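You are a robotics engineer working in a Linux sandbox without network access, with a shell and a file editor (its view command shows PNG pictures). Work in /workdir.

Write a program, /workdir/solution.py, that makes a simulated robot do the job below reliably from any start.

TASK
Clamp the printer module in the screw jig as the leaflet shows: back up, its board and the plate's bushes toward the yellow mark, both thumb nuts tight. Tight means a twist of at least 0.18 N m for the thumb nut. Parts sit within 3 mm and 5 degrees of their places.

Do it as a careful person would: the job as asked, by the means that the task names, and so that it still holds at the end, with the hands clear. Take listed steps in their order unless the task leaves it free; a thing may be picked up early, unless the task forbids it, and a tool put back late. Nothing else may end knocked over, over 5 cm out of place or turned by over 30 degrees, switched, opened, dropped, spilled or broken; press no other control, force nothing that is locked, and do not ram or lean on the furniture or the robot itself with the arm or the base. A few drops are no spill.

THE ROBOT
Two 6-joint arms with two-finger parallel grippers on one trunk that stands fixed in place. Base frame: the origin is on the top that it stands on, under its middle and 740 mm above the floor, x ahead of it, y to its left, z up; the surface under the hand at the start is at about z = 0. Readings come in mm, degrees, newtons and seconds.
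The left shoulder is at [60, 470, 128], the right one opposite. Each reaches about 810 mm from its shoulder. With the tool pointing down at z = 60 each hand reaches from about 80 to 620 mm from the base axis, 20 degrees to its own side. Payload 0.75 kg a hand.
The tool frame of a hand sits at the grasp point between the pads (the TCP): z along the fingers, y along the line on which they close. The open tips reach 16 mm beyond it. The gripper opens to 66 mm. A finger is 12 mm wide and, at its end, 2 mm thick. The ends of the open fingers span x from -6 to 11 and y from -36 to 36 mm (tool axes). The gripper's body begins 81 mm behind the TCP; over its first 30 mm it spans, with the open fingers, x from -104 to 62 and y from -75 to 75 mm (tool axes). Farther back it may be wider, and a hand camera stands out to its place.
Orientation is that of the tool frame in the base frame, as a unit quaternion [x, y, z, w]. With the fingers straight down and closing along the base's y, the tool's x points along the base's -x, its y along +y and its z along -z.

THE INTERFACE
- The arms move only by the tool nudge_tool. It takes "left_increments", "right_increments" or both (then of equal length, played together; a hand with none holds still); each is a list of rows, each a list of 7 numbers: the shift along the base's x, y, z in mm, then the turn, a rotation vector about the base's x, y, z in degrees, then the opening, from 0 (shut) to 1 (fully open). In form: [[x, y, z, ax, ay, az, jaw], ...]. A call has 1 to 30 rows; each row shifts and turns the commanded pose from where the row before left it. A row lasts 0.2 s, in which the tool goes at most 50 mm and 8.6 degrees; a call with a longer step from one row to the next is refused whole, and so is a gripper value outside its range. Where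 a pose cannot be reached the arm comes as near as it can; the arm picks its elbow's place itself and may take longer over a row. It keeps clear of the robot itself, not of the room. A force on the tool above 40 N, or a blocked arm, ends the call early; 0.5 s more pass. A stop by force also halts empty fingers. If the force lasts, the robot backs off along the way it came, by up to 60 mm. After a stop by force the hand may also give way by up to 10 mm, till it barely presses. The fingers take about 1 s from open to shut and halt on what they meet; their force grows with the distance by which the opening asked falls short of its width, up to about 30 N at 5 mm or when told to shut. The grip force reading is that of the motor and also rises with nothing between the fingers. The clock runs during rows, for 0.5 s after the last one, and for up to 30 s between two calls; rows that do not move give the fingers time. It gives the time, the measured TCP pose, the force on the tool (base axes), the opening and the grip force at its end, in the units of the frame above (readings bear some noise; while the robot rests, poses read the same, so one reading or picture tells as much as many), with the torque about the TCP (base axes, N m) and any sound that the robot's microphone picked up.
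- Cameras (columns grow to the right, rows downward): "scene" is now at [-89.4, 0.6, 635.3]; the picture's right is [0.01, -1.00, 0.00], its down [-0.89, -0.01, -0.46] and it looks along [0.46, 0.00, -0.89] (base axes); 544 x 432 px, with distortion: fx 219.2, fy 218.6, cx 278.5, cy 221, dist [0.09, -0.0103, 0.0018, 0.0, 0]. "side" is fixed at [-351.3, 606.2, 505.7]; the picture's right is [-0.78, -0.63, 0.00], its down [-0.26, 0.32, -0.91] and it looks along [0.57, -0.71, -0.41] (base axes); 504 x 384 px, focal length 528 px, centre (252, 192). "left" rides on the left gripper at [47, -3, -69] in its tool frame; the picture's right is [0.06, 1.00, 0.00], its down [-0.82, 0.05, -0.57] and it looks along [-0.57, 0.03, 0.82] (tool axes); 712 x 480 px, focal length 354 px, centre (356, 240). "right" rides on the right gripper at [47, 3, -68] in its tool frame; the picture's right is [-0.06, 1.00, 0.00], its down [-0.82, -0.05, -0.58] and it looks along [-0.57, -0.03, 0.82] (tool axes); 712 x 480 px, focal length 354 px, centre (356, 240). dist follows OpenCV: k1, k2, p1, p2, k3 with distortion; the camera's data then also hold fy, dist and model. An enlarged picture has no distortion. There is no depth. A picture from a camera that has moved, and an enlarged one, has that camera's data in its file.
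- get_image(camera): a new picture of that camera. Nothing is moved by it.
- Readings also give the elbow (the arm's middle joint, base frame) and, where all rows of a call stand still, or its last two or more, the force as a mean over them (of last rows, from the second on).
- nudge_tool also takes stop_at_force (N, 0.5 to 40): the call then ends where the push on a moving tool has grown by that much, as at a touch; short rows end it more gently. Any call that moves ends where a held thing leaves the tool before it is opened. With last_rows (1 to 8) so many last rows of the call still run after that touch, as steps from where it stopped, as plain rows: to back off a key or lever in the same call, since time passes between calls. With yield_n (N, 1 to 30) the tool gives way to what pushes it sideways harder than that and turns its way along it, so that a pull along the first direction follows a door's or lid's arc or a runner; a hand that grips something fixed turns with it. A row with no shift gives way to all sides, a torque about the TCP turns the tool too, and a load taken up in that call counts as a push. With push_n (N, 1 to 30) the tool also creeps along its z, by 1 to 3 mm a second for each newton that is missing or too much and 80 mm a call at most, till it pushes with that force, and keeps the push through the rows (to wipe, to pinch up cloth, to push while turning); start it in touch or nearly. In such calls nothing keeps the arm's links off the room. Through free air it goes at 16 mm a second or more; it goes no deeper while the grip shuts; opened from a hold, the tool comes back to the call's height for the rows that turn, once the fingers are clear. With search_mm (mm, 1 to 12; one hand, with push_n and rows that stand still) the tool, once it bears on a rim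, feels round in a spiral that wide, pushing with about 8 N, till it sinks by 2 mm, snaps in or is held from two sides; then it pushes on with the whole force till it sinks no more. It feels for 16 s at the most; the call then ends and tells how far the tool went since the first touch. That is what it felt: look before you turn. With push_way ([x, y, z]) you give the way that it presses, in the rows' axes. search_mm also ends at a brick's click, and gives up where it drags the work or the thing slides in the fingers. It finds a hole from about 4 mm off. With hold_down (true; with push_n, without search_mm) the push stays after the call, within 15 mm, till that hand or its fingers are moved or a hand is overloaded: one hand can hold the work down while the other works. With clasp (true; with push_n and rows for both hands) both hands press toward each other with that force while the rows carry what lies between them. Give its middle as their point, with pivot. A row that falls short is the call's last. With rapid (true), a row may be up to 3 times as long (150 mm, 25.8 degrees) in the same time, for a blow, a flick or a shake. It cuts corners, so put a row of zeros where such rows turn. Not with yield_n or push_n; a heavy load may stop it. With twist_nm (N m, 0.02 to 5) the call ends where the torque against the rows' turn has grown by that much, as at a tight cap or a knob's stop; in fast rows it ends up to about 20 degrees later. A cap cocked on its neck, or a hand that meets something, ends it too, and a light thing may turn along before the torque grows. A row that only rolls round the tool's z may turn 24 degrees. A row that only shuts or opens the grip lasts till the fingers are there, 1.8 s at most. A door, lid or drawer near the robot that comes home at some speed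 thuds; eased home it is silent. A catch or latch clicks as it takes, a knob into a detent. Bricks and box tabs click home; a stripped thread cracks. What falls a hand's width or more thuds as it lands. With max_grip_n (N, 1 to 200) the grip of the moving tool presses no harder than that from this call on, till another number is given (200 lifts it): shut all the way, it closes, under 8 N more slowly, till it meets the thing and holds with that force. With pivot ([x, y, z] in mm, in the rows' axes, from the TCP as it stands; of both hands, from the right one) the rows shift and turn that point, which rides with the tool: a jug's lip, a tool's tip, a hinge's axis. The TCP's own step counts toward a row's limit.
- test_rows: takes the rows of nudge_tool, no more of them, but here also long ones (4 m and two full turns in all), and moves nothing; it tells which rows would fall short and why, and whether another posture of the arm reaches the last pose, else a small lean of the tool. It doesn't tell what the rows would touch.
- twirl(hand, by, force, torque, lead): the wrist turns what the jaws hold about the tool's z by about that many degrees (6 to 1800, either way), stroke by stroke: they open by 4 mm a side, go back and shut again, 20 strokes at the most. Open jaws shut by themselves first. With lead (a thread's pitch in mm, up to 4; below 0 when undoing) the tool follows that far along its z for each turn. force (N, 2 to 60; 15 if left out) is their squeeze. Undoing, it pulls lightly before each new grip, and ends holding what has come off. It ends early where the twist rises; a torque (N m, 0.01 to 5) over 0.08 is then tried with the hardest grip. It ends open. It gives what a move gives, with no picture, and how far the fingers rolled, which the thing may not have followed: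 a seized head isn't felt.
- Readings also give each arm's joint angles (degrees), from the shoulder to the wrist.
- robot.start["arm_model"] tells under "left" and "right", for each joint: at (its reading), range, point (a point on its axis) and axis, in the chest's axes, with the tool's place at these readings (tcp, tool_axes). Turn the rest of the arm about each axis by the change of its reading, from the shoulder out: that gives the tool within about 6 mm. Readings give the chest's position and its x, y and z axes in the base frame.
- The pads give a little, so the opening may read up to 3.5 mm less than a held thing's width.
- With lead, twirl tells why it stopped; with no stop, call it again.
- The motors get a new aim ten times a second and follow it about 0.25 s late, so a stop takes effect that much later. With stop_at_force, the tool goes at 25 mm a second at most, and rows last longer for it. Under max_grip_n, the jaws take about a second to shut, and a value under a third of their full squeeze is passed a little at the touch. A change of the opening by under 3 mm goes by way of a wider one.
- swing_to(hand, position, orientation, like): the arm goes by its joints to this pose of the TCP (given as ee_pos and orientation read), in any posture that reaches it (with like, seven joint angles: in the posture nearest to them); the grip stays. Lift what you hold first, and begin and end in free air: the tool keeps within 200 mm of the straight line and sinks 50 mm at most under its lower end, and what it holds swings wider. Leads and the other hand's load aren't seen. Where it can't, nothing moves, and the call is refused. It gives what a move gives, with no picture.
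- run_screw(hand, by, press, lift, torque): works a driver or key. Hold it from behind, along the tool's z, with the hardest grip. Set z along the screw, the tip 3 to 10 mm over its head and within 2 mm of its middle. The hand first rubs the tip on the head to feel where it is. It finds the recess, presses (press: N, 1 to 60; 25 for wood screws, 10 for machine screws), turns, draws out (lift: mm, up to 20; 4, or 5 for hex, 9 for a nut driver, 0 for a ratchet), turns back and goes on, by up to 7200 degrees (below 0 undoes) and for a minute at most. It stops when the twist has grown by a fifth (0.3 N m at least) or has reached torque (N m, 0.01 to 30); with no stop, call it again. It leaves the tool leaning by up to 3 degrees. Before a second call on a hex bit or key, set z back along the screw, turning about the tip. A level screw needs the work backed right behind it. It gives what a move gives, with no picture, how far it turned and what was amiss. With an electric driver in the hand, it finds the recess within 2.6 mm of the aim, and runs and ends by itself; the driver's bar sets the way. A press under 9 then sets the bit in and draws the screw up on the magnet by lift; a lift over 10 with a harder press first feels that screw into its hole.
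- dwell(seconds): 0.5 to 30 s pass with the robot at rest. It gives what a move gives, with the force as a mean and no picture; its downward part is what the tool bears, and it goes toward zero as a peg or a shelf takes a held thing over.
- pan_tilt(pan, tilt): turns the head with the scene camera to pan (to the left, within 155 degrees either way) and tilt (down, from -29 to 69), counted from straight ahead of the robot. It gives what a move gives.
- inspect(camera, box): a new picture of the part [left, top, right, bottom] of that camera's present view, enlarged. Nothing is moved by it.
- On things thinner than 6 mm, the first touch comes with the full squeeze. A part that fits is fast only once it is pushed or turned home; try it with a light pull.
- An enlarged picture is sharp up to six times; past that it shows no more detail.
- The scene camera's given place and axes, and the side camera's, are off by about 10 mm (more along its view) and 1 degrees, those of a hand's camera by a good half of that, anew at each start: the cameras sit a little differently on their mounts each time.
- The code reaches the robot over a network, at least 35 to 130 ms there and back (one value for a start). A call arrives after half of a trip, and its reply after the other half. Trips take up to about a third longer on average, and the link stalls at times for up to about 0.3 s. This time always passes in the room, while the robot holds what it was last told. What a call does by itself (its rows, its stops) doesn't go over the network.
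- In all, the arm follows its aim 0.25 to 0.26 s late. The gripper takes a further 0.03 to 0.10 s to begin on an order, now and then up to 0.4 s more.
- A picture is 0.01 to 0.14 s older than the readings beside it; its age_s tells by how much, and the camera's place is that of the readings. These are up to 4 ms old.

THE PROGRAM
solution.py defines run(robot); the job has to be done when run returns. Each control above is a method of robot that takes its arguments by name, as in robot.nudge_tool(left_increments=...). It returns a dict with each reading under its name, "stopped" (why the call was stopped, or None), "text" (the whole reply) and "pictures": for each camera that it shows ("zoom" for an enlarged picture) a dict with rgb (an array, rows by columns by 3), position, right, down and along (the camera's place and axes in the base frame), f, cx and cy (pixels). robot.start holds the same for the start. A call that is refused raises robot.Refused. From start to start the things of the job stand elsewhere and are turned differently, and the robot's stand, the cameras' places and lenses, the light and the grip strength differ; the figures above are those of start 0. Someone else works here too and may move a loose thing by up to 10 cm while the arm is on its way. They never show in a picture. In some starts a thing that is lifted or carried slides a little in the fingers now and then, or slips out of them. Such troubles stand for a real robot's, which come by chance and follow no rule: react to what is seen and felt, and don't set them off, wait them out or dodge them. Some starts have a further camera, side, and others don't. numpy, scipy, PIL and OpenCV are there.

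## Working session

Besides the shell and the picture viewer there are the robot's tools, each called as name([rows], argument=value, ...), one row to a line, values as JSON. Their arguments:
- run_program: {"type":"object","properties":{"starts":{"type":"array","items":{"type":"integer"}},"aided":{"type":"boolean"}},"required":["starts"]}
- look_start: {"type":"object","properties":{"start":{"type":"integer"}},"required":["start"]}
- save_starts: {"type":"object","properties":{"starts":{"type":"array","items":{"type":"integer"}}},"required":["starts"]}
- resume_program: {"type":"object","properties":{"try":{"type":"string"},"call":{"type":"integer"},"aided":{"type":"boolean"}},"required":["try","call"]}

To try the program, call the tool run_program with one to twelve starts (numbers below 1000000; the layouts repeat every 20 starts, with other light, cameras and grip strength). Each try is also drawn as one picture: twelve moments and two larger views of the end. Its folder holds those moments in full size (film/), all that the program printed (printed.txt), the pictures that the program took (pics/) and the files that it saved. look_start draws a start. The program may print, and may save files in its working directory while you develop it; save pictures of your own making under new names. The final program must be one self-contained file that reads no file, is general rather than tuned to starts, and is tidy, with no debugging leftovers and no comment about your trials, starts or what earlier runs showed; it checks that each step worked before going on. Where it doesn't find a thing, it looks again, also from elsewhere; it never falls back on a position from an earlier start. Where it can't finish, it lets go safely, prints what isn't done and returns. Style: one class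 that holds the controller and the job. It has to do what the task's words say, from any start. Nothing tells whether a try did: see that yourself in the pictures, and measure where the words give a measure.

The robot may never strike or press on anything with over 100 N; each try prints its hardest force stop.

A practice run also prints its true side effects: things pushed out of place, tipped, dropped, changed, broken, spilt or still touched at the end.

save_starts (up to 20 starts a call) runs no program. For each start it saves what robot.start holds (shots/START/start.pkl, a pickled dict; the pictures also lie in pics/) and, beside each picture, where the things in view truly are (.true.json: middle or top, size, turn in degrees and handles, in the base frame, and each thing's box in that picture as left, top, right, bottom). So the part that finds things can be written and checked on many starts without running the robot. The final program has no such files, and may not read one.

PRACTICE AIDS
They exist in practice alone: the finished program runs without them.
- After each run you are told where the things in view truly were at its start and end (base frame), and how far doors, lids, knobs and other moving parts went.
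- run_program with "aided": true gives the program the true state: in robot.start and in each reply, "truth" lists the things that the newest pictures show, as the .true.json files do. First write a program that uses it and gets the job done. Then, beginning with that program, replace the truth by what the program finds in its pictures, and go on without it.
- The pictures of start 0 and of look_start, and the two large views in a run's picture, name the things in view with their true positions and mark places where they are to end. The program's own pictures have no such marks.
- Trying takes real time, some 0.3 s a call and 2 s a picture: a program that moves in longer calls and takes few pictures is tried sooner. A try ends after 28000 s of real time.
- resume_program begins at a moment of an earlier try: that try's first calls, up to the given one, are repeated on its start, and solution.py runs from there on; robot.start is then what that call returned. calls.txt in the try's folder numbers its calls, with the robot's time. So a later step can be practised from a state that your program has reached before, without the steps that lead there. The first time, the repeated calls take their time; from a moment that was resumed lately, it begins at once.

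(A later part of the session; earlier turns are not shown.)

View /workdir/w/a.png

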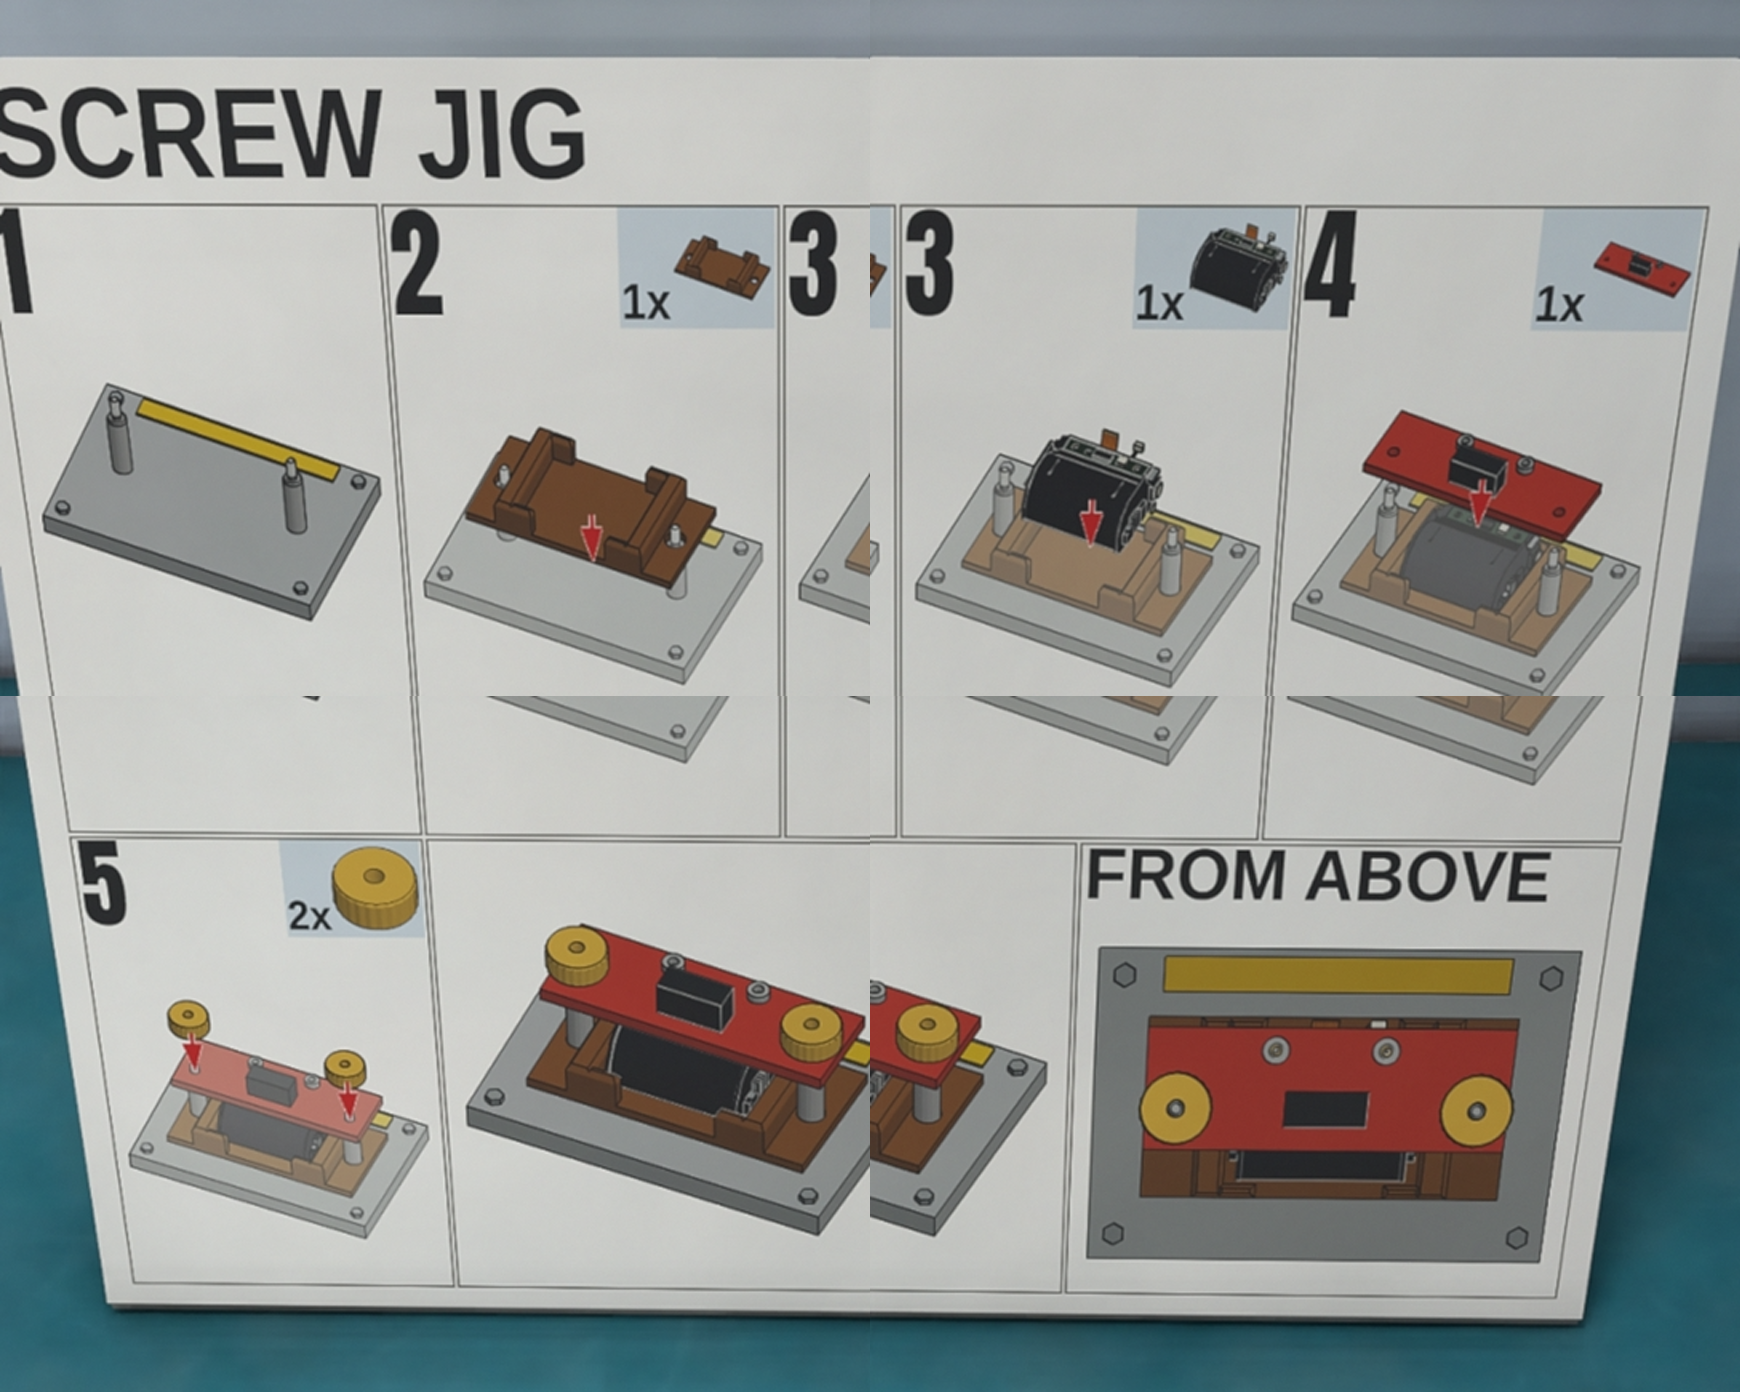

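View /workdir/w/b.png

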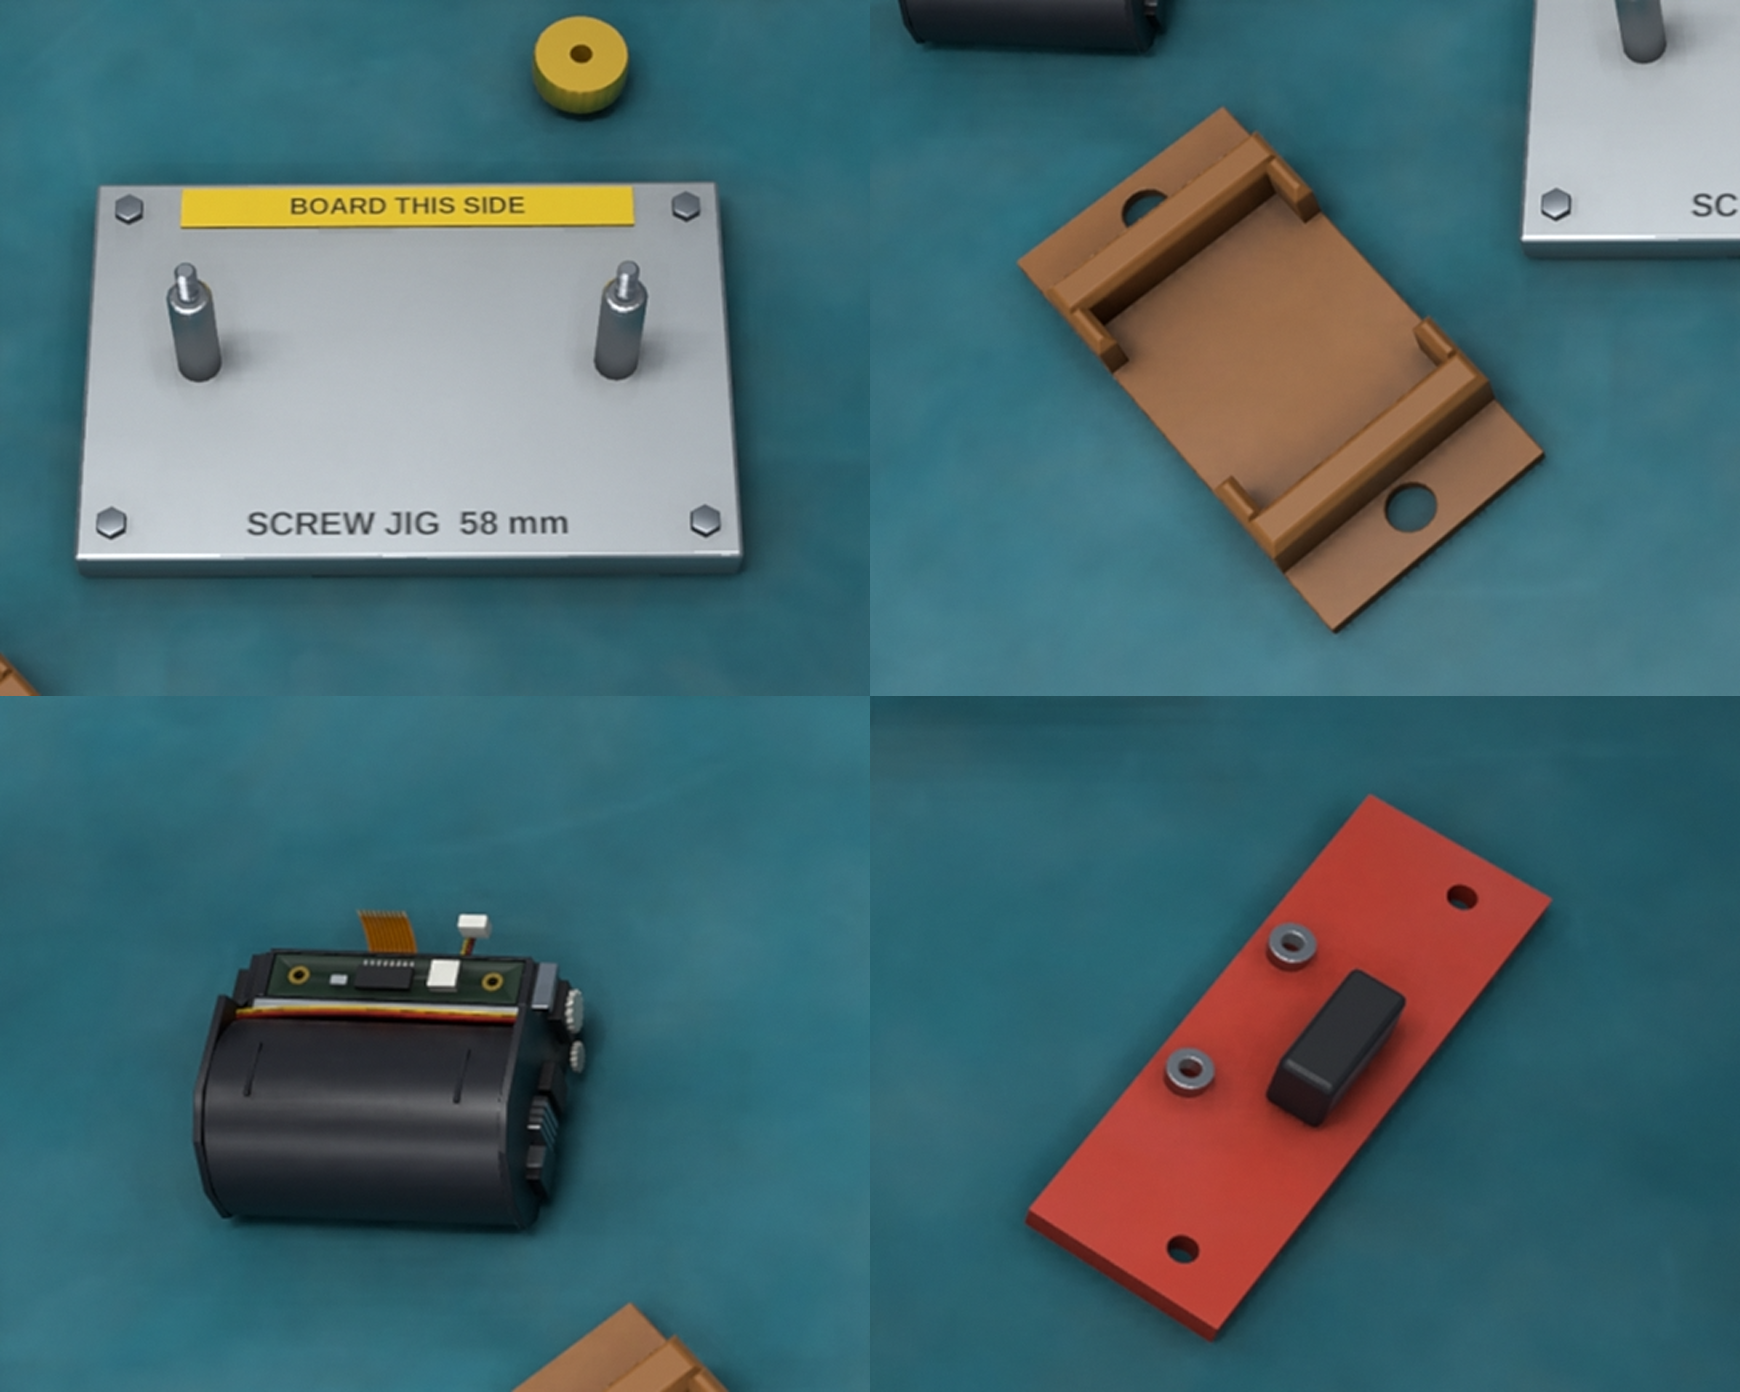

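```bash
cd /workdir; cat > solution.py <<'EOF'
import numpy as np, json, pickle
from scipy.spatial.transform import Rotation as Rot
DOWN = np.diag([-1.,1,-1])
def Rz(a): return Rot.from_euler('z',a,degrees=True).as_matrix()
def Ry(a): return Rot.from_euler('y',a,degrees=True).as_matrix()
def Rx(a): return Rot.from_euler('x',a,degrees=True).as_matrix()
class X:
    def __init__(s, robot):
        s.robot=robot; s.r=robot.start; s.log=[]; s.n=0
        s.cmd={h:s.pose(h) for h in ('left','right')}; s.jaw={'left':1,'right':1}
    def call(s,name,**k):
        r=getattr(s.robot,name)(**k); s.n+=1
        if 'left_ee_pos' in r: s.r=r
        s.log.append(dict(n=s.n,name=name,k=k,cmd=dict(s.cmd),r={a:b for a,b in r.items() if a!='pictures'}))
        return r
    def pose(s,h): return np.array(s.r[h+'_ee_pos'],float), Rot.from_quat(s.r[h+'_orientation']).as_matrix()
    def go(s,h,p,R,jaw=None,still=1,**k):
        p0,R0=s.cmd[h]; d=np.array(p,float)-p0; w=Rot.from_matrix(R@R0.T).as_rotvec(degrees=True)
        if jaw is not None: s.jaw[h]=jaw
        n=int(max(1,np.ceil(np.linalg.norm(d)/30),np.ceil(np.linalg.norm(w)/8)))
        s.cmd[h]=(np.array(p,float),R)
        r=s.call('nudge_tool',**{h+'_increments':[[*(d/n),*(w/n),s.jaw[h]]]*n+[[0]*6+[s.jaw[h]]]*still},**k)
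        if r['stopped']: print('STOP',r['stopped'])
        return r
    def pic(s,c): return s.call('get_image',camera=c)
    def zoom(s,c,box): return s.call('inspect',camera=c,box=box)
def run(robot):
    x=X(robot)
    x.go('left',[270,340,236],DOWN)
    x.go('right',[290,-310,236],DOWN)
    x.pic('scene'); x.zoom('scene',[235,178,330,250])
    # jig from the right hand
    for p,R in (([250,0,150],DOWN),([240,0,110],Ry(20)@DOWN),([270,0,110],DOWN),([270,-20,110],Rz(45)@DOWN),([280,-40,100],Rz(90)@DOWN),([260,-30,110],Rz(-45)@DOWN)):
        x.go('right',p,R); x.pic('right')
        for b in ([0,0,356,240],[356,0,712,240]): x.zoom('right',b)
    x.go('right',[280,-200,120],DOWN); x.pic('right')
    x.go('right',[310,-200,70],Rz(50)@DOWN); x.pic('right')
    x.go('right',[320,-200,70],Rz(-40)@DOWN); x.pic('right')
    x.go('right',[280,-150,150],DOWN)
    x.go('left',[270,220,150],DOWN)
    x.go('left',[270,240,70],DOWN); x.pic('left')
    x.go('left',[300,270,70],Rz(-90)@DOWN); x.pic('left')
    x.go('left',[300,210,70],Rz(90)@DOWN); x.pic('left')
    x.go('left',[330,240,70],Rz(-170)@DOWN) if 0 else None
    x.go('left',[190,180,90],Rz(-47)@DOWN); x.pic('left')
    x.go('left',[175,184,80],Rz(-137)@DOWN); x.pic('left')
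    x.go('left',[250,200,150],Rz(-90)@DOWN)
    x.go('left',[280,150,120],Rz(-90)@Ry(-40)@DOWN); x.pic('left')
    x.pic('side'); x.zoom('side',[130,0,330,200]); x.pic('scene')
    x.go('right',[280,-150,150],Rz(90)@DOWN); x.pic('left');x.pic('right');x.zoom('side',[130,0,330,200])
    pickle.dump(x.log,open('log.pkl','wb'))
EOF
```

```text
(no output)
```

run_program(starts=[0], aided=true)

```text
start 0: the program ran to its end; ended at 57 s after 56 calls; force stops 0; side effects: none; picture: runs/003_start0/film.png
truly, at the start (base frame, mm): module nest middle [175.0, 164.0, 11.0], turned -137.0 degrees; bare printer module middle [300.0, 241.0, 16.0], turned 87.0 degrees; guide plate middle [329.0, -197.0, 11.0], turned -39.0 degrees; thumb nut middle [115.0, -110.0, 8.0], turned 167.0 degrees; thumb nut middle [367.0, -41.0, 8.0], turned 12.0 degrees; screw jig leaflet middle [531.0, 17.0, 133.0], turned -91.0 degrees; solder reel middle [465.0, -410.0, 15.0], turned 130.0 degrees; top case middle [265.0, 500.0, 16.0], turned -88.0 degrees; pink display cloth middle [544.0, 438.0, 20.0]
truly, at the end (base frame, mm): module nest middle [175.0, 164.0, 11.0], turned -137.0 degrees; bare printer module middle [382.0, 299.0, 16.0], turned 93.0 degrees; guide plate middle [329.0, -197.0, 11.0], turned -39.0 degrees; thumb nut middle [115.0, -110.0, 8.0], turned 167.0 degrees; thumb nut middle [367.0, -41.0, 8.0], turned 12.0 degrees; screw jig leaflet middle [531.0, 17.0, 133.0], turned -91.0 degrees; solder reel middle [465.0, -410.0, 15.0], turned 130.0 degrees; top case middle [265.0, 500.0, 16.0], turned -88.0 degrees; pink display cloth middle [544.0, 438.0, 20.0]; solder reel middle [495.0, -500.0, 15.0], turned 90.0 degrees; solder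 reel middle [575.0, -440.0, 15.0], turned 170.0 degrees
```

```bash
cd /workdir; ls runs/003_start0 runs/003_start0/pics | grep -v json | tr '\n' ' '; cat > w/mont.py <<'EOF'
import sys,cv2,numpy as np,glob
def mont(files,out,cols=3,w=640):
    ims=[]
    for f in files:
        im=cv2.imread(f) if isinstance(f,str) else f
        im=cv2.resize(im,(w,int(im.shape[0]*w/im.shape[1])),interpolation=cv2.INTER_AREA if w<im.shape[1] else cv2.INTER_CUBIC)
        if isinstance(f,str): cv2.putText(im,f.split('/')[-1][:-4],(4,16),0,0.55,(255,0,255),2)
        ims.append(im)
    h=max(i.shape[0] for i in ims)
    ims=[np.pad(i,((0,h-i.shape[0]),(0,0),(0,0))) for i in ims]
    while len(ims)%cols: ims.append(np.zeros_like(ims[0]))
    cv2.imwrite(out,np.vstack([np.hstack(ims[r:r+cols]) for r in range(0,len(ims),cols)]))
if __name__=='__main__':
    run=glob.glob('runs/%s*'%sys.argv[1])[0]; cols=int(sys.argv[2]); w=int(sys.argv[3])
    fs=[]
    for a in sys.argv[4:]:
        g=sorted(glob.glob(f'{run}/pics/{int(a):03d}_*.png')) if a.isdigit() else sorted(glob.glob(f'{run}/{a}'))
        fs+=g
    mont(fs,'w/m.png',cols,w)
EOF
python3 w/mont.py 003 3 560 6 10 14 18 22 26 30 32 34
```

```text
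runs/003_start0: calls.txt film film.png log.pkl pics printed.txt solution.py  runs/003_start0/pics: 000_left.png 000_right.png 000_scene.png 000_side.png 003_scene.png 004_zoom.png 006_right.png 007_zoom.png 008_zoom.png 010_right.png 011_zoom.png 013_zoom.png 015_right.png 016_zoom.png 017_zoom.png 019_right.png 020_zoom.png 021_zoom.png 024_right.png 025_zoom.png 026_zoom.png 028_right.png 029_zoom.png 030_zoom.png 033_right.png 035_right.png 038_right.png 043_left.png 045_left.png 048_left.png 050_left.png 053_left.png 056_left.png 057_side.png 058_zoom.png 059_scene.png 061_left.png 062_right.png 063_zoom.png 
```

View /workdir/w/m.png

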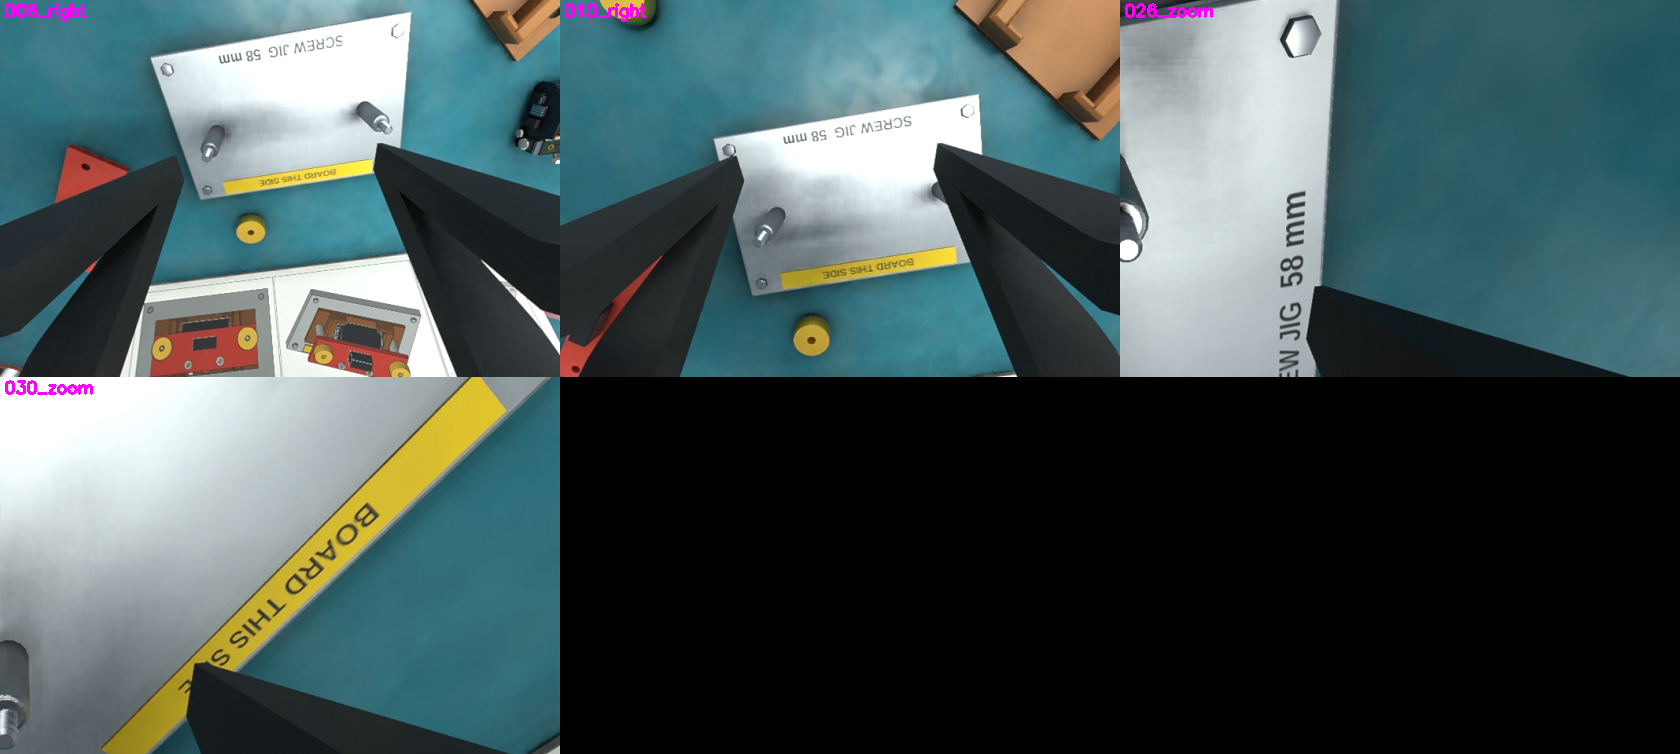

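```bash
cd /workdir; python3 w/mont.py 003 3 600 33 35 38 43 45 48 50 53 56 58 61 63
```

```text
(no output)
```

View /workdir/w/m.png

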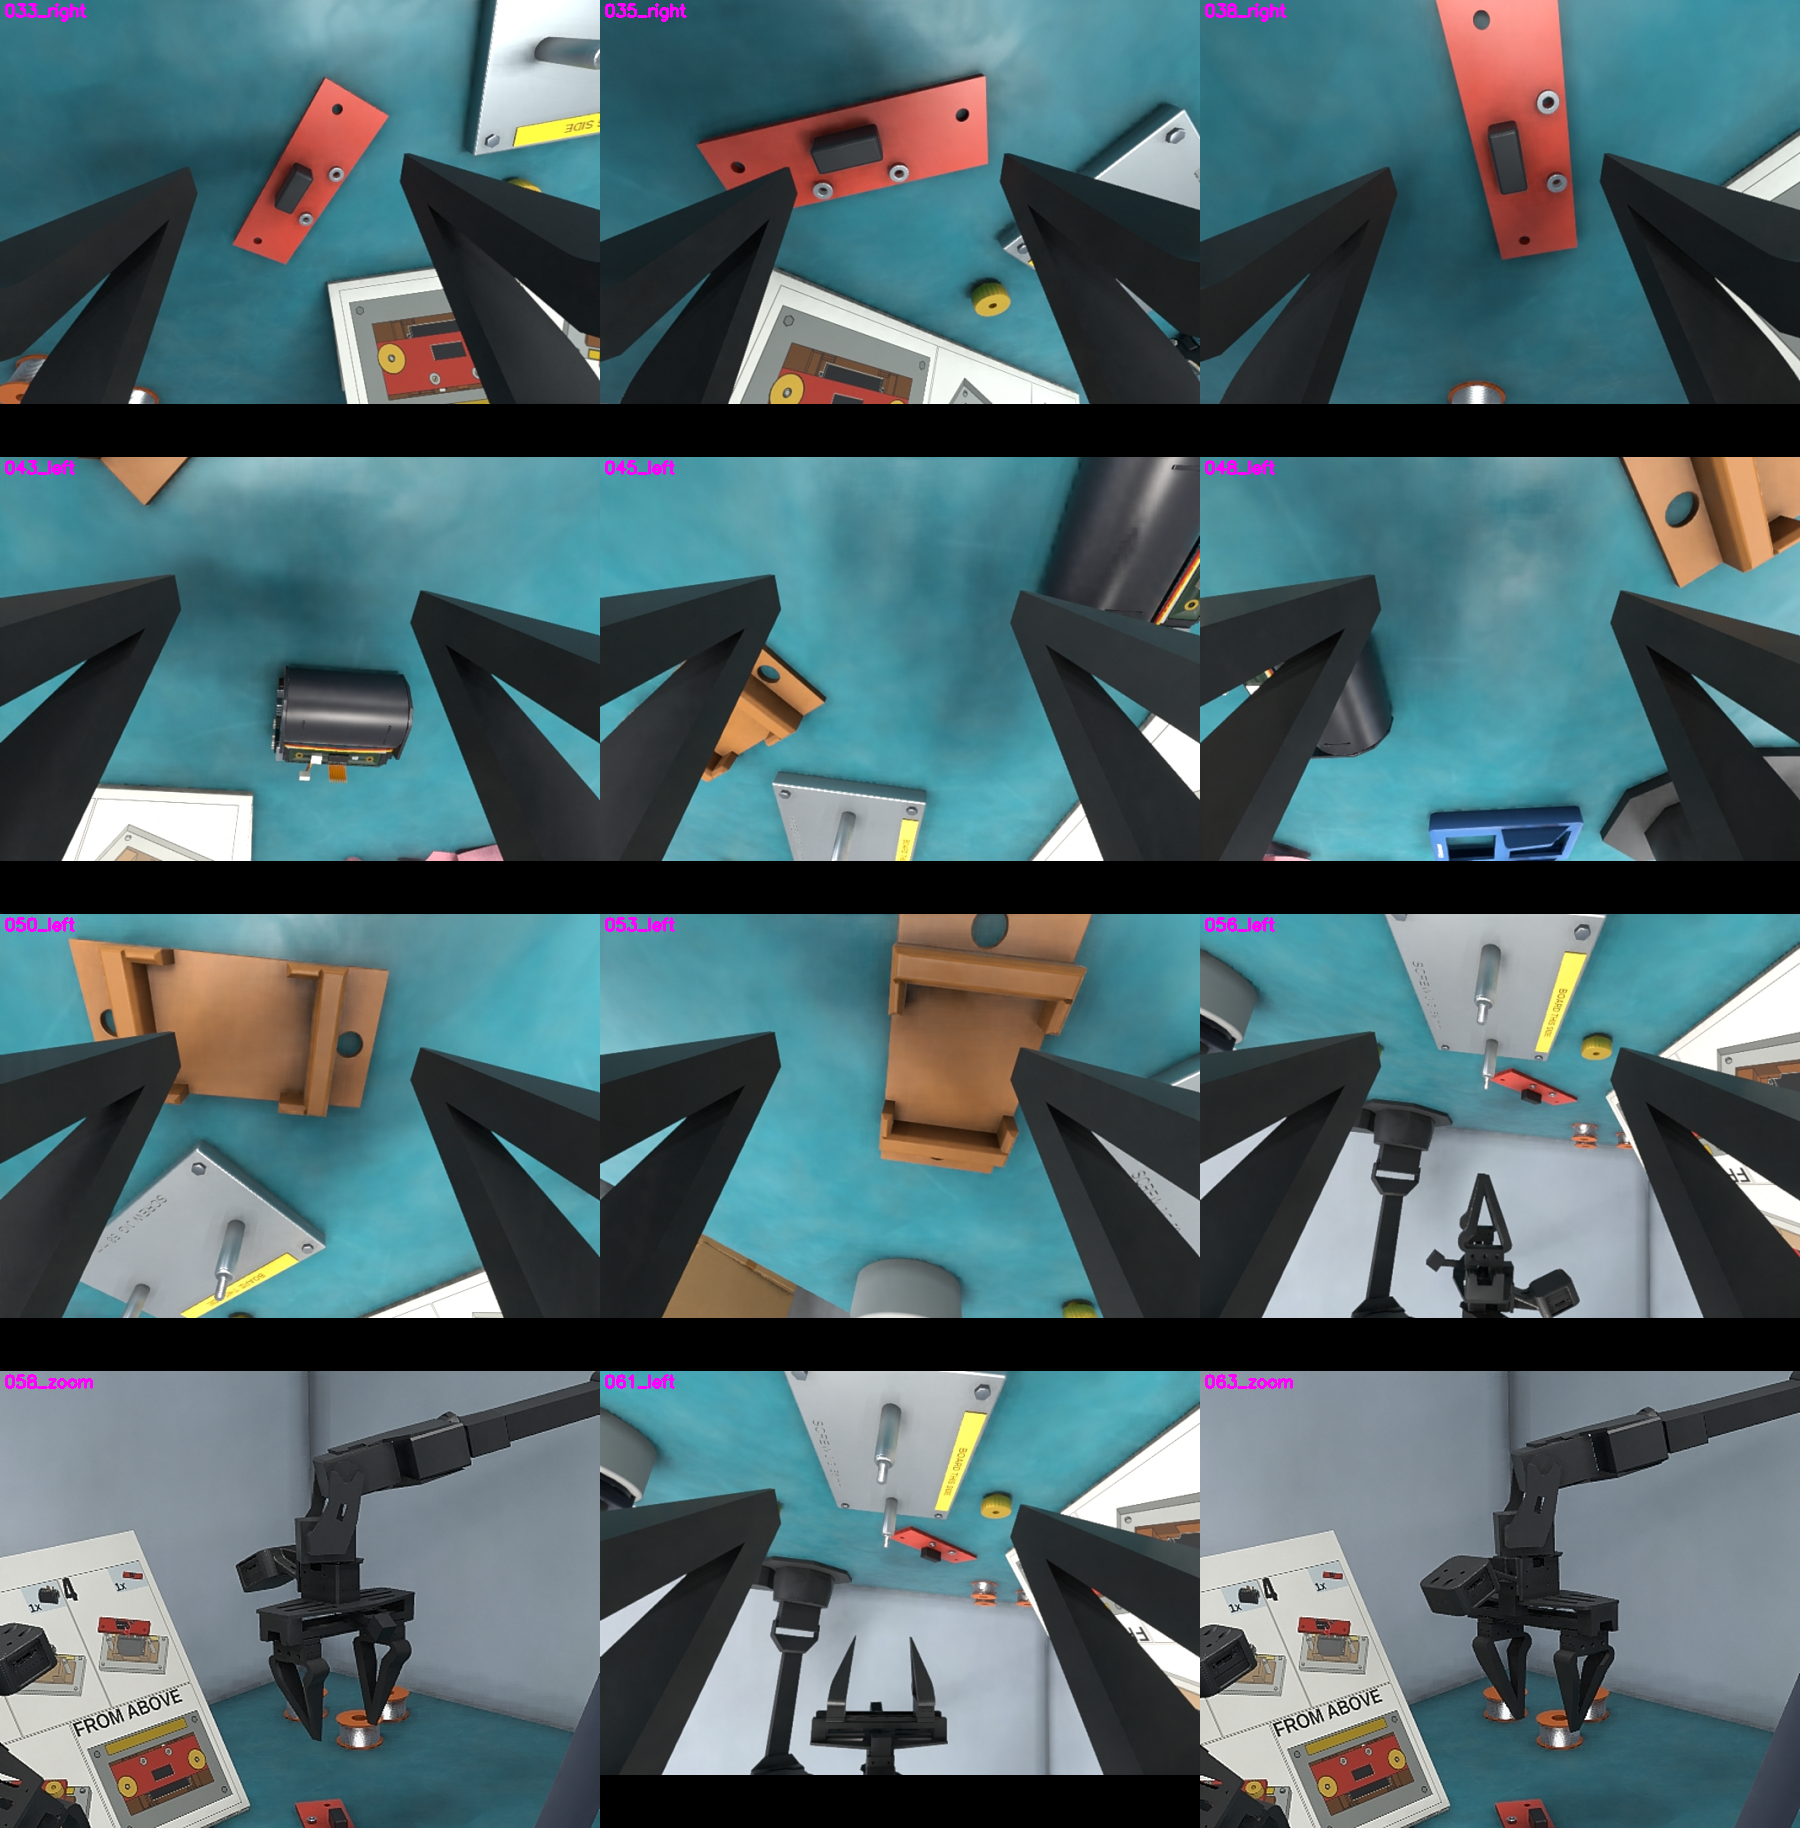

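```bash
cd /workdir; cat > w/kin.py <<'EOF'
import numpy as np, pickle
from scipy.spatial.transform import Rotation as Rot
np.set_printoptions(precision=2,suppress=True,linewidth=170)
IDX=[0,1,3,4,5,6]
class Arm:
    def __init__(s,start,h):
        m=start['arm_model'][h]; c=np.array(start['chest position'])
        s.q0=np.radians(np.array(m['at'])[IDX]); s.pt=np.array(m['point'])[IDX]+c
        s.ax=np.array(m['axis'])[IDX]; s.ax/=np.linalg.norm(s.ax,axis=1)[:,None]
        s.p=np.array(m['tcp'])+c; s.R=Rot.from_matrix(np.array(m['tool_axes']).T).as_matrix()
    def fk(s,q):
        R=np.eye(3); t=np.zeros(3); A=[];P=[]
        for i in range(6):
            A.append(R@s.ax[i]); P.append(R@s.pt[i]+t)
            r=Rot.from_rotvec(s.ax[i]*(q[i]-s.q0[i])).as_matrix()
            t=t+R@(s.pt[i]-r@s.pt[i]); R=R@r
        p=R@s.p+t; A=np.array(A);P=np.array(P)
        return p,R@s.R,np.vstack([np.cross(A,p-P).T,A.T])
    def ik(s,p,R,q):
        q=np.array(q,float)
        for _ in range(20):
            a,B,J=s.fk(q); e=np.r_[p-a,Rot.from_matrix(R@B.T).as_rotvec()]
            q+=np.linalg.solve(J,e)
            if np.abs(e).max()<1e-7:break
        return q
EOF
cat > w/a1.py <<'EOF'
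import sys; sys.path.insert(0,'w')
from kin import *
st=pickle.load(open('shots/0/start.pkl','rb')); log=pickle.load(open('runs/003_start0/log.pkl','rb'))
for h in ('right','left'):
  a=Arm(st,h); ql=a.q0
  for l in log:
    if l['name']=='nudge_tool' and h+'_increments' in l['k']:
        r=l['r']; q=np.radians(np.array(r[h+'_joint angles'])[IDX]); p,R,J=a.fk(q)
        pr=np.array(r[h+'_ee_pos']);Rr=Rot.from_quat(r[h+'_orientation']).as_matrix()
        qr=a.ik(pr,Rr,q); qc=a.ik(*l['cmd'][h],q)
        Jm=J.copy(); Jm[:3]/=1000
        tau=Jm.T@np.r_[r[h+'_contact_force'],r[h+'_torque']]
        print(h[0],l['n'],'fkerr',p-pr,'dq',np.degrees(qr-ql).round(0),'cmd-q',np.degrees(qc-qr),'tau',tau); ql=qr
print(log[-1]['r'].keys(), log[-2]['r'].keys())
EOF
python3 w/a1.py
```

```text
r 2 fkerr [-0.33  0.01 -0.17] dq [-18. -35.  43.   0.  -8. -17.] cmd-q [-0.01 -0.74  1.12 -0.01 -0.79 -0.24] tau [ 0.18 -0.07 -2.93  0.02 -1.71  0.02]
r 5 fkerr [-0.28  0.35  0.39] dq [ 33.  45. -43.  -0.  -2.  33.] cmd-q [-0.22  0.71 -0.98  0.36  0.28 -0.34] tau [-0.17  1.6   4.39 -0.    3.08 -0.01]
r 9 fkerr [-0.05  0.01  0.04] dq [-6.  7. -2. 18.  4. -6.] cmd-q [-0.26  1.17 -1.48  0.49  0.81 -0.91] tau [ 1.58  1.42  4.41 -0.15  3.17  0.03]
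r 13 fkerr [-0.25  0.   -0.53] dq [  4.  -2.   5. -17. -10.   3.] cmd-q [-0.08 -1.17 -0.59  0.2   0.46  0.12] tau [ 0.01 -0.57 -4.85  0.06 -3.83 -0.04]
r 17 fkerr [-0.08  0.17 -0.24] dq [ -1.  -4.   7.   1.  -2. -46.] cmd-q [ 0.01 -1.29 -0.14 -0.43 -0.05 -0.25] tau [-0.03 -0.81 -4.75 -0.04 -3.38  0.04]
r 21 fkerr [-0.17 -0.09  0.33] dq [ -2.  -2.   5.   1.  -2. -48.] cmd-q [ 0.34 -1.92  0.94 -1.26 -1.4   0.46] tau [-0.22 -0.78 -4.61 -0.08 -3.14  0.04]
r 25 fkerr [-0.44  0.16  0.39] dq [  3.  -1.  -0.  -3.   1. 139.] cmd-q [-0.49 -0.98 -0.17  1.33 -0.65 -0.58] tau [ 0.17  2.21  2.13  0.16  0.46 -0.02]
r 29 fkerr [ 0.11 -0.05  0.34] dq [-15. -26.  34.   1. -10. -60.] cmd-q [-0.25 -0.32  0.27  0.02 -0.53 -0.15] tau [ 0.45 -0.27 -3.46  0.2  -1.92  0.01]
r 31 fkerr [0.01 0.08 0.18] dq [ -4.   6.   1.   1.  -8. -54.] cmd-q [ 0.29  1.21  0.14 -1.08 -0.96  0.6 ] tau [ 0.   -1.19 -0.86  0.1   0.21  0.07]
r 33 fkerr [ 0.05 -0.27  0.54] dq [-0.  1. -1. -2. -0. 90.] cmd-q [-0.59  1.33 -0.69  0.78 -0.22 -0.58] tau [-0.07  0.64  2.69 -0.01  1.32  0.  ]
r 35 fkerr [ 0.07 -0.11  0.06] dq [  9.  -1. -13.   0.  15. -30.] cmd-q [-0.06 -0.61 -0.36  0.27 -0.24 -0.7 ] tau [-0.04  1.06 -1.04 -0.1  -1.11  0.02]
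r 53 fkerr [-0.19  0.09  0.23] dq [ -0.  -1.  -1.   1.   1. -91.] cmd-q [ 0.42  0.13  0.55 -1.11 -1.55  0.65] tau [ 0.32  1.24  3.43  0.08  1.49 -0.01]
l 1 fkerr [ 0.28 -0.02  0.02] dq [-19. -33.  37.   0.  -4. -19.] cmd-q [-0.09 -0.54  0.93 -0.38 -0.55 -0.1 ] tau [ 0.29 -0.28 -3.25  0.15 -1.8   0.01]
l 36 fkerr [ 0.09 -0.03  0.21] dq [ 18.  15.   2.  -0. -17.  18.] cmd-q [ 0.15  1.23 -0.64 -0.15 -0.41  0.31] tau [0.08 0.77 3.94 0.12 2.41 0.01]
l 37 fkerr [ 0.03  0.47 -0.1 ] dq [ -2.   3.  12.   0. -16.  -2.] cmd-q [-0.12  1.48  0.02 -0.23 -0.43 -0.01] tau [ 0.32 -1.19 -1.26  0.27  0.08  0.04]
l 39 fkerr [-0.14 -0.02 -0.36] dq [ -9.   1.  -0.   1.   1. -99.] cmd-q [ 0.67  0.66  0.25 -1.49 -1.86  1.26] tau [0.3  0.78 3.34 0.22 1.71 0.06]
l 41 fkerr [0.37 0.42 0.18] dq [  9.   7.  -9.  -3.   2. 190.] cmd-q [-0.72  0.71 -0.03  1.39 -1.44 -1.23] tau [ 0.01  0.86  3.44  0.05  1.72 -0.01]
l 43 fkerr [ 0.08  0.07 -0.08] dq [  17.   -7.    5.    2.    1. -120.] cmd-q [ 0.49 -0.55  0.32 -0.62 -0.2   0.3 ] tau [-0.06  0.15 -3.31 -0.09 -2.51 -0.01]
l 45 fkerr [-0.19 -0.02 -0.01] dq [  2.  -0.   2.   0.  -0. -88.] cmd-q [ 0.83 -1.16  1.42 -1.13 -2.23  0.69] tau [-0.02 -0.47 -3.6   0.1  -1.82  0.04]
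l 47 fkerr [0.38 0.28 0.07] dq [-13.  -1. -12.   0.  13.  33.] cmd-q [ 0.76 -1.16  0.49 -1.28 -1.34  1.43] tau [ 0.33  2.11  2.19  0.05 -0.06 -0.01]
l 48 fkerr [ 0.42 -0.17  0.12] dq [-13.  -2.  16.  47. -33. -45.] cmd-q [ 0.43  0.29  1.33  0.72 -2.59 -0.79] tau [ 0.25 -1.81 -2.03  0.48  0.   -0.04]
dict_keys(['stopped', 'text', '1.92 times; it has an f, cx and cy of its own', 'truth']) dict_keys(['stopped', 'text', 'taken', 'truth'])
```

```bash
cd /workdir; cat > w/a1.py <<'EOF'
import sys; sys.path.insert(0,'w')
from kin import *
st=pickle.load(open('shots/0/start.pkl','rb')); log=pickle.load(open('runs/003_start0/log.pkl','rb'))
for h in ('right','left'):
  a=Arm(st,h); ql=a.q0; pl=np.array(st[h+'_ee_pos']); Rl=Rot.from_quat(st[h+'_orientation']).as_matrix()
  for l in log:
    if l['name']=='nudge_tool':
      r=l['r']; q=np.radians(np.array(r[h+'_joint angles'])[IDX]); p,R,J=a.fk(q)
      pr=np.array(r[h+'_ee_pos']);Rr=Rot.from_quat(r[h+'_orientation']).as_matrix()
      if h+'_increments' in l['k']:
        inc=np.array(l['k'][h+'_increments']).sum(0)
        qr=a.ik(pr,Rr,q); qc=a.ik(pl+inc[:3],Rot.from_rotvec(inc[3:6],degrees=True).as_matrix()@Rl,q)
        print(h[0],l['n'],'dq',np.degrees(qr-ql).round(0),'cmd-q',np.degrees(qc-qr),'cart',pl+inc[:3]-pr,l['cmd'][h][0]-pr,r[h+'_contact_force'],r[h+'_torque']); ql=qr
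      elif np.abs(pr-pl).max()>0: print('    idle drift',pr-pl)
      pl,Rl=pr,Rr
EOF
python3 w/a1.py
```

```text
    idle drift [-0.2  0.  -0.2]
r 2 dq [-18. -35.  43.   0.  -8. -17.] cmd-q [ 0.06 -0.84  1.24 -0.07 -0.91 -0.17] cart [-2.2 -1.5 -2.4] [-2.  -1.5 -2.2] [7.1, 5.8, 4.2] [-0.16, 0.02, -0.02]
r 5 dq [ 33.  45. -43.  -0.  -2.  33.] cmd-q [-0.46  1.56 -2.83  0.59  1.63 -0.35] cart [3.7 3.8 1. ] [ 1.7  2.3 -1.2] [-5.6, -14.9, -4.1] [0.11, 0.02, 0.01]
r 9 dq [-6.  7. -2. 18.  4. -6.] cmd-q [-0.08  0.36 -0.35  0.15  0.39 -0.75] cart [ 0.2 -0.1 -1.1] [ 1.9  2.2 -2.3] [-9.4, -15.3, -2.8] [0.17, -0.23, -0.09]
r 13 dq [  4.  -2.   5. -17. -10.   3.] cmd-q [ 0.22 -2.21  0.76 -0.35 -0.24  1.28] cart [-1.3 -1.  15.8] [ 0.6  1.2 13.5] [8.5, 18.9, 0.4] [-0.24, 0.2, 0.04]
r 17 dq [ -1.  -4.   7.   1.  -2. -46.] cmd-q [ 0.45 -0.48  1.12 -1.51 -1.36  0.17] cart [ 1.2 -0.6 -1.6] [ 1.8  0.6 11.9] [7.7, 16.7, 1.1] [-0.29, 0.06, -0.04]
r 21 dq [ -2.  -2.   5.   1.  -2. -48.] cmd-q [ 0.82 -0.68  1.22 -2.06 -1.6   1.46] cart [ 0.2  0.1 -0.6] [ 2.   0.7 11.3] [8.1, 15.1, 0.8] [-0.27, 0.07, -0.03]
r 25 dq [  3.  -1.  -0.  -3.   1. 139.] cmd-q [-0.59 -2.55  4.65  2.04 -6.5  -0.71] cart [-1.   2.6 -2.3] [1.  3.3 9. ] [-1.8, -3.2, -4.9] [0.25, -0.03, 0.02]
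r 29 dq [-15. -26.  34.   1. -10. -60.] cmd-q [ 0.81 -0.38  2.23 -2.38 -2.61  1.67] cart [ 0.4 -3.9 -8.4] [ 1.4 -0.6  0.6] [5.9, 9.4, 1.3] [-0.25, 0.13, -0.01]
r 31 dq [ -4.   6.   1.   1.  -8. -54.] cmd-q [ 0.77  1.36  0.05 -1.62 -0.71  1.22] cart [ 0.6  0.6 -9. ] [ 2.   0.  -8.4] [0.0, 0.3, 3.9] [-0.17, 0.19, -0.07]
r 33 dq [-0.  1. -1. -2. -0. 90.] cmd-q [-0.16 -0.2  -0.35  0.35  0.01  0.25] cart [1.5 1.6 2.9] [ 3.5  1.6 -5.5] [-5.1, -5.6, -1.2] [0.15, -0.13, 0.0]
r 35 dq [  9.  -1. -13.   0.  15. -30.] cmd-q [ 0.43 -1.9   0.27 -0.11 -0.29 -0.5 ] cart [-2.6  0.6 11.4] [0.9 2.2 5.9] [3.8, 5.4, -1.9] [-0.23, 0.05, -0.02]
    idle drift [0.  0.5 1.3]
    idle drift [0.  0.1 0.3]
    idle drift [-0.4  0.2  0.6]
    idle drift [0.  0.2 0.8]
    idle drift [-0.2  0.2  0.8]
    idle drift [0.  0.  0.4]
    idle drift [0.2 0.  0.2]
    idle drift [-0.1  0.   0.2]
r 53 dq [ -0.  -1.  -1.   1.   1. -91.] cmd-q [ 0.65 -0.23  1.29 -1.4  -2.11  1.3 ] cart [ 1.   0.8 -5.1] [ 2.4  1.8 -3.8] [-5.8, -7.0, -4.6] [0.22, -0.21, 0.0]
l 1 dq [-19. -33.  37.   0.  -4. -19.] cmd-q [-0.09 -0.54  0.93 -0.38 -0.55 -0.1 ] cart [-1.   2.6 -2.5] [-1.   2.6 -2.5] [7.0, -5.8, 5.1] [0.08, -0.05, 0.01]
    idle drift [-0.4  0.3 -0.3]
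    idle drift [-0.1  0.2  0. ]
    idle drift [-0.2  0.2 -0.1]
    idle drift [-0.1  0.1  0. ]
    idle drift [-0.2  0.1  0. ]
    idle drift [-0.3  0.3 -0.2]
    idle drift [-0.1  0.1  0.1]
    idle drift [-0.1  0.1  0.1]
    idle drift [-0.1  0.1  0.1]
    idle drift [-0.1  0.   0.1]
    idle drift [0.  0.1 0.1]
l 36 dq [ 18.  15.   2.  -0. -17.  18.] cmd-q [ 0.06  1.13 -1.01  0.35  0.01  0.08] cart [ 2.3 -5.1 -1.3] [ 3.  -4.1 -3.7] [-7.1, 8.0, -2.4] [0.16, 0.23, 0.01]
l 37 dq [ -2.   3.  12.   0. -16.  -2.] cmd-q [-0.33  0.12  0.83 -0.04 -0.05 -0.42] cart [-2.   5.  -4.4] [ 1.   0.9 -8.1] [-0.2, -1.5, 4.6] [0.17, 0.24, 0.04]
l 39 dq [ -9.   1.  -0.   1.   1. -99.] cmd-q [ 0.26 -0.   -0.74 -0.31  0.15  0.26] cart [ 2.8 -2.9  3.3] [ 3.8 -2.  -4.8] [-7.4, 4.7, -1.1] [-0.05, 0.01, 0.06]
l 41 dq [  9.   7.  -9.  -3.   2. 190.] cmd-q [ 0.33 -0.84  1.01 -0.25 -1.64  0.8 ] cart [-0.7 -1.2  0.5] [ 3.1 -3.2 -4.3] [-6.3, 6.8, -1.4] [-0.1, -0.08, -0.01]
l 43 dq [  17.   -7.    5.    2.    1. -120.] cmd-q [ 0.81 -2.55  1.75 -0.69 -1.07  0.49] cart [-4.2  3.6  5.9] [-1.1  0.4  1.6] [4.7, -9.9, -2.8] [-0.25, -0.2, -0.01]
l 45 dq [  2.  -0.   2.   0.  -0. -88.] cmd-q [ 0.93 -0.52  1.02 -1.6  -1.9   1.51] cart [ 0.2 -0.8 -1.9] [-0.9 -0.4 -0.3] [3.9, -9.8, 0.8] [0.25, 0.14, 0.04]
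l 47 dq [-13.  -1. -12.   0.  13.  33.] cmd-q [-0.56 -0.45 -0.35  0.69 -0.11  0.28] cart [ 1.9 -1.1  4.4] [ 1.  -1.5  4.1] [-1.6, 0.6, -7.4] [-0.18, -0.26, -0.01]
l 48 dq [-13.  -2.  16.  47. -33. -45.] cmd-q [-0.26  1.52  0.4   0.15 -0.08 -1.37] cart [ -0.1   2.2 -12. ] [ 0.9  0.7 -7.9] [0.7, -1.3, 5.4] [0.15, 0.16, -0.19]
    idle drift [-0.2  0.4 -1.5]
```

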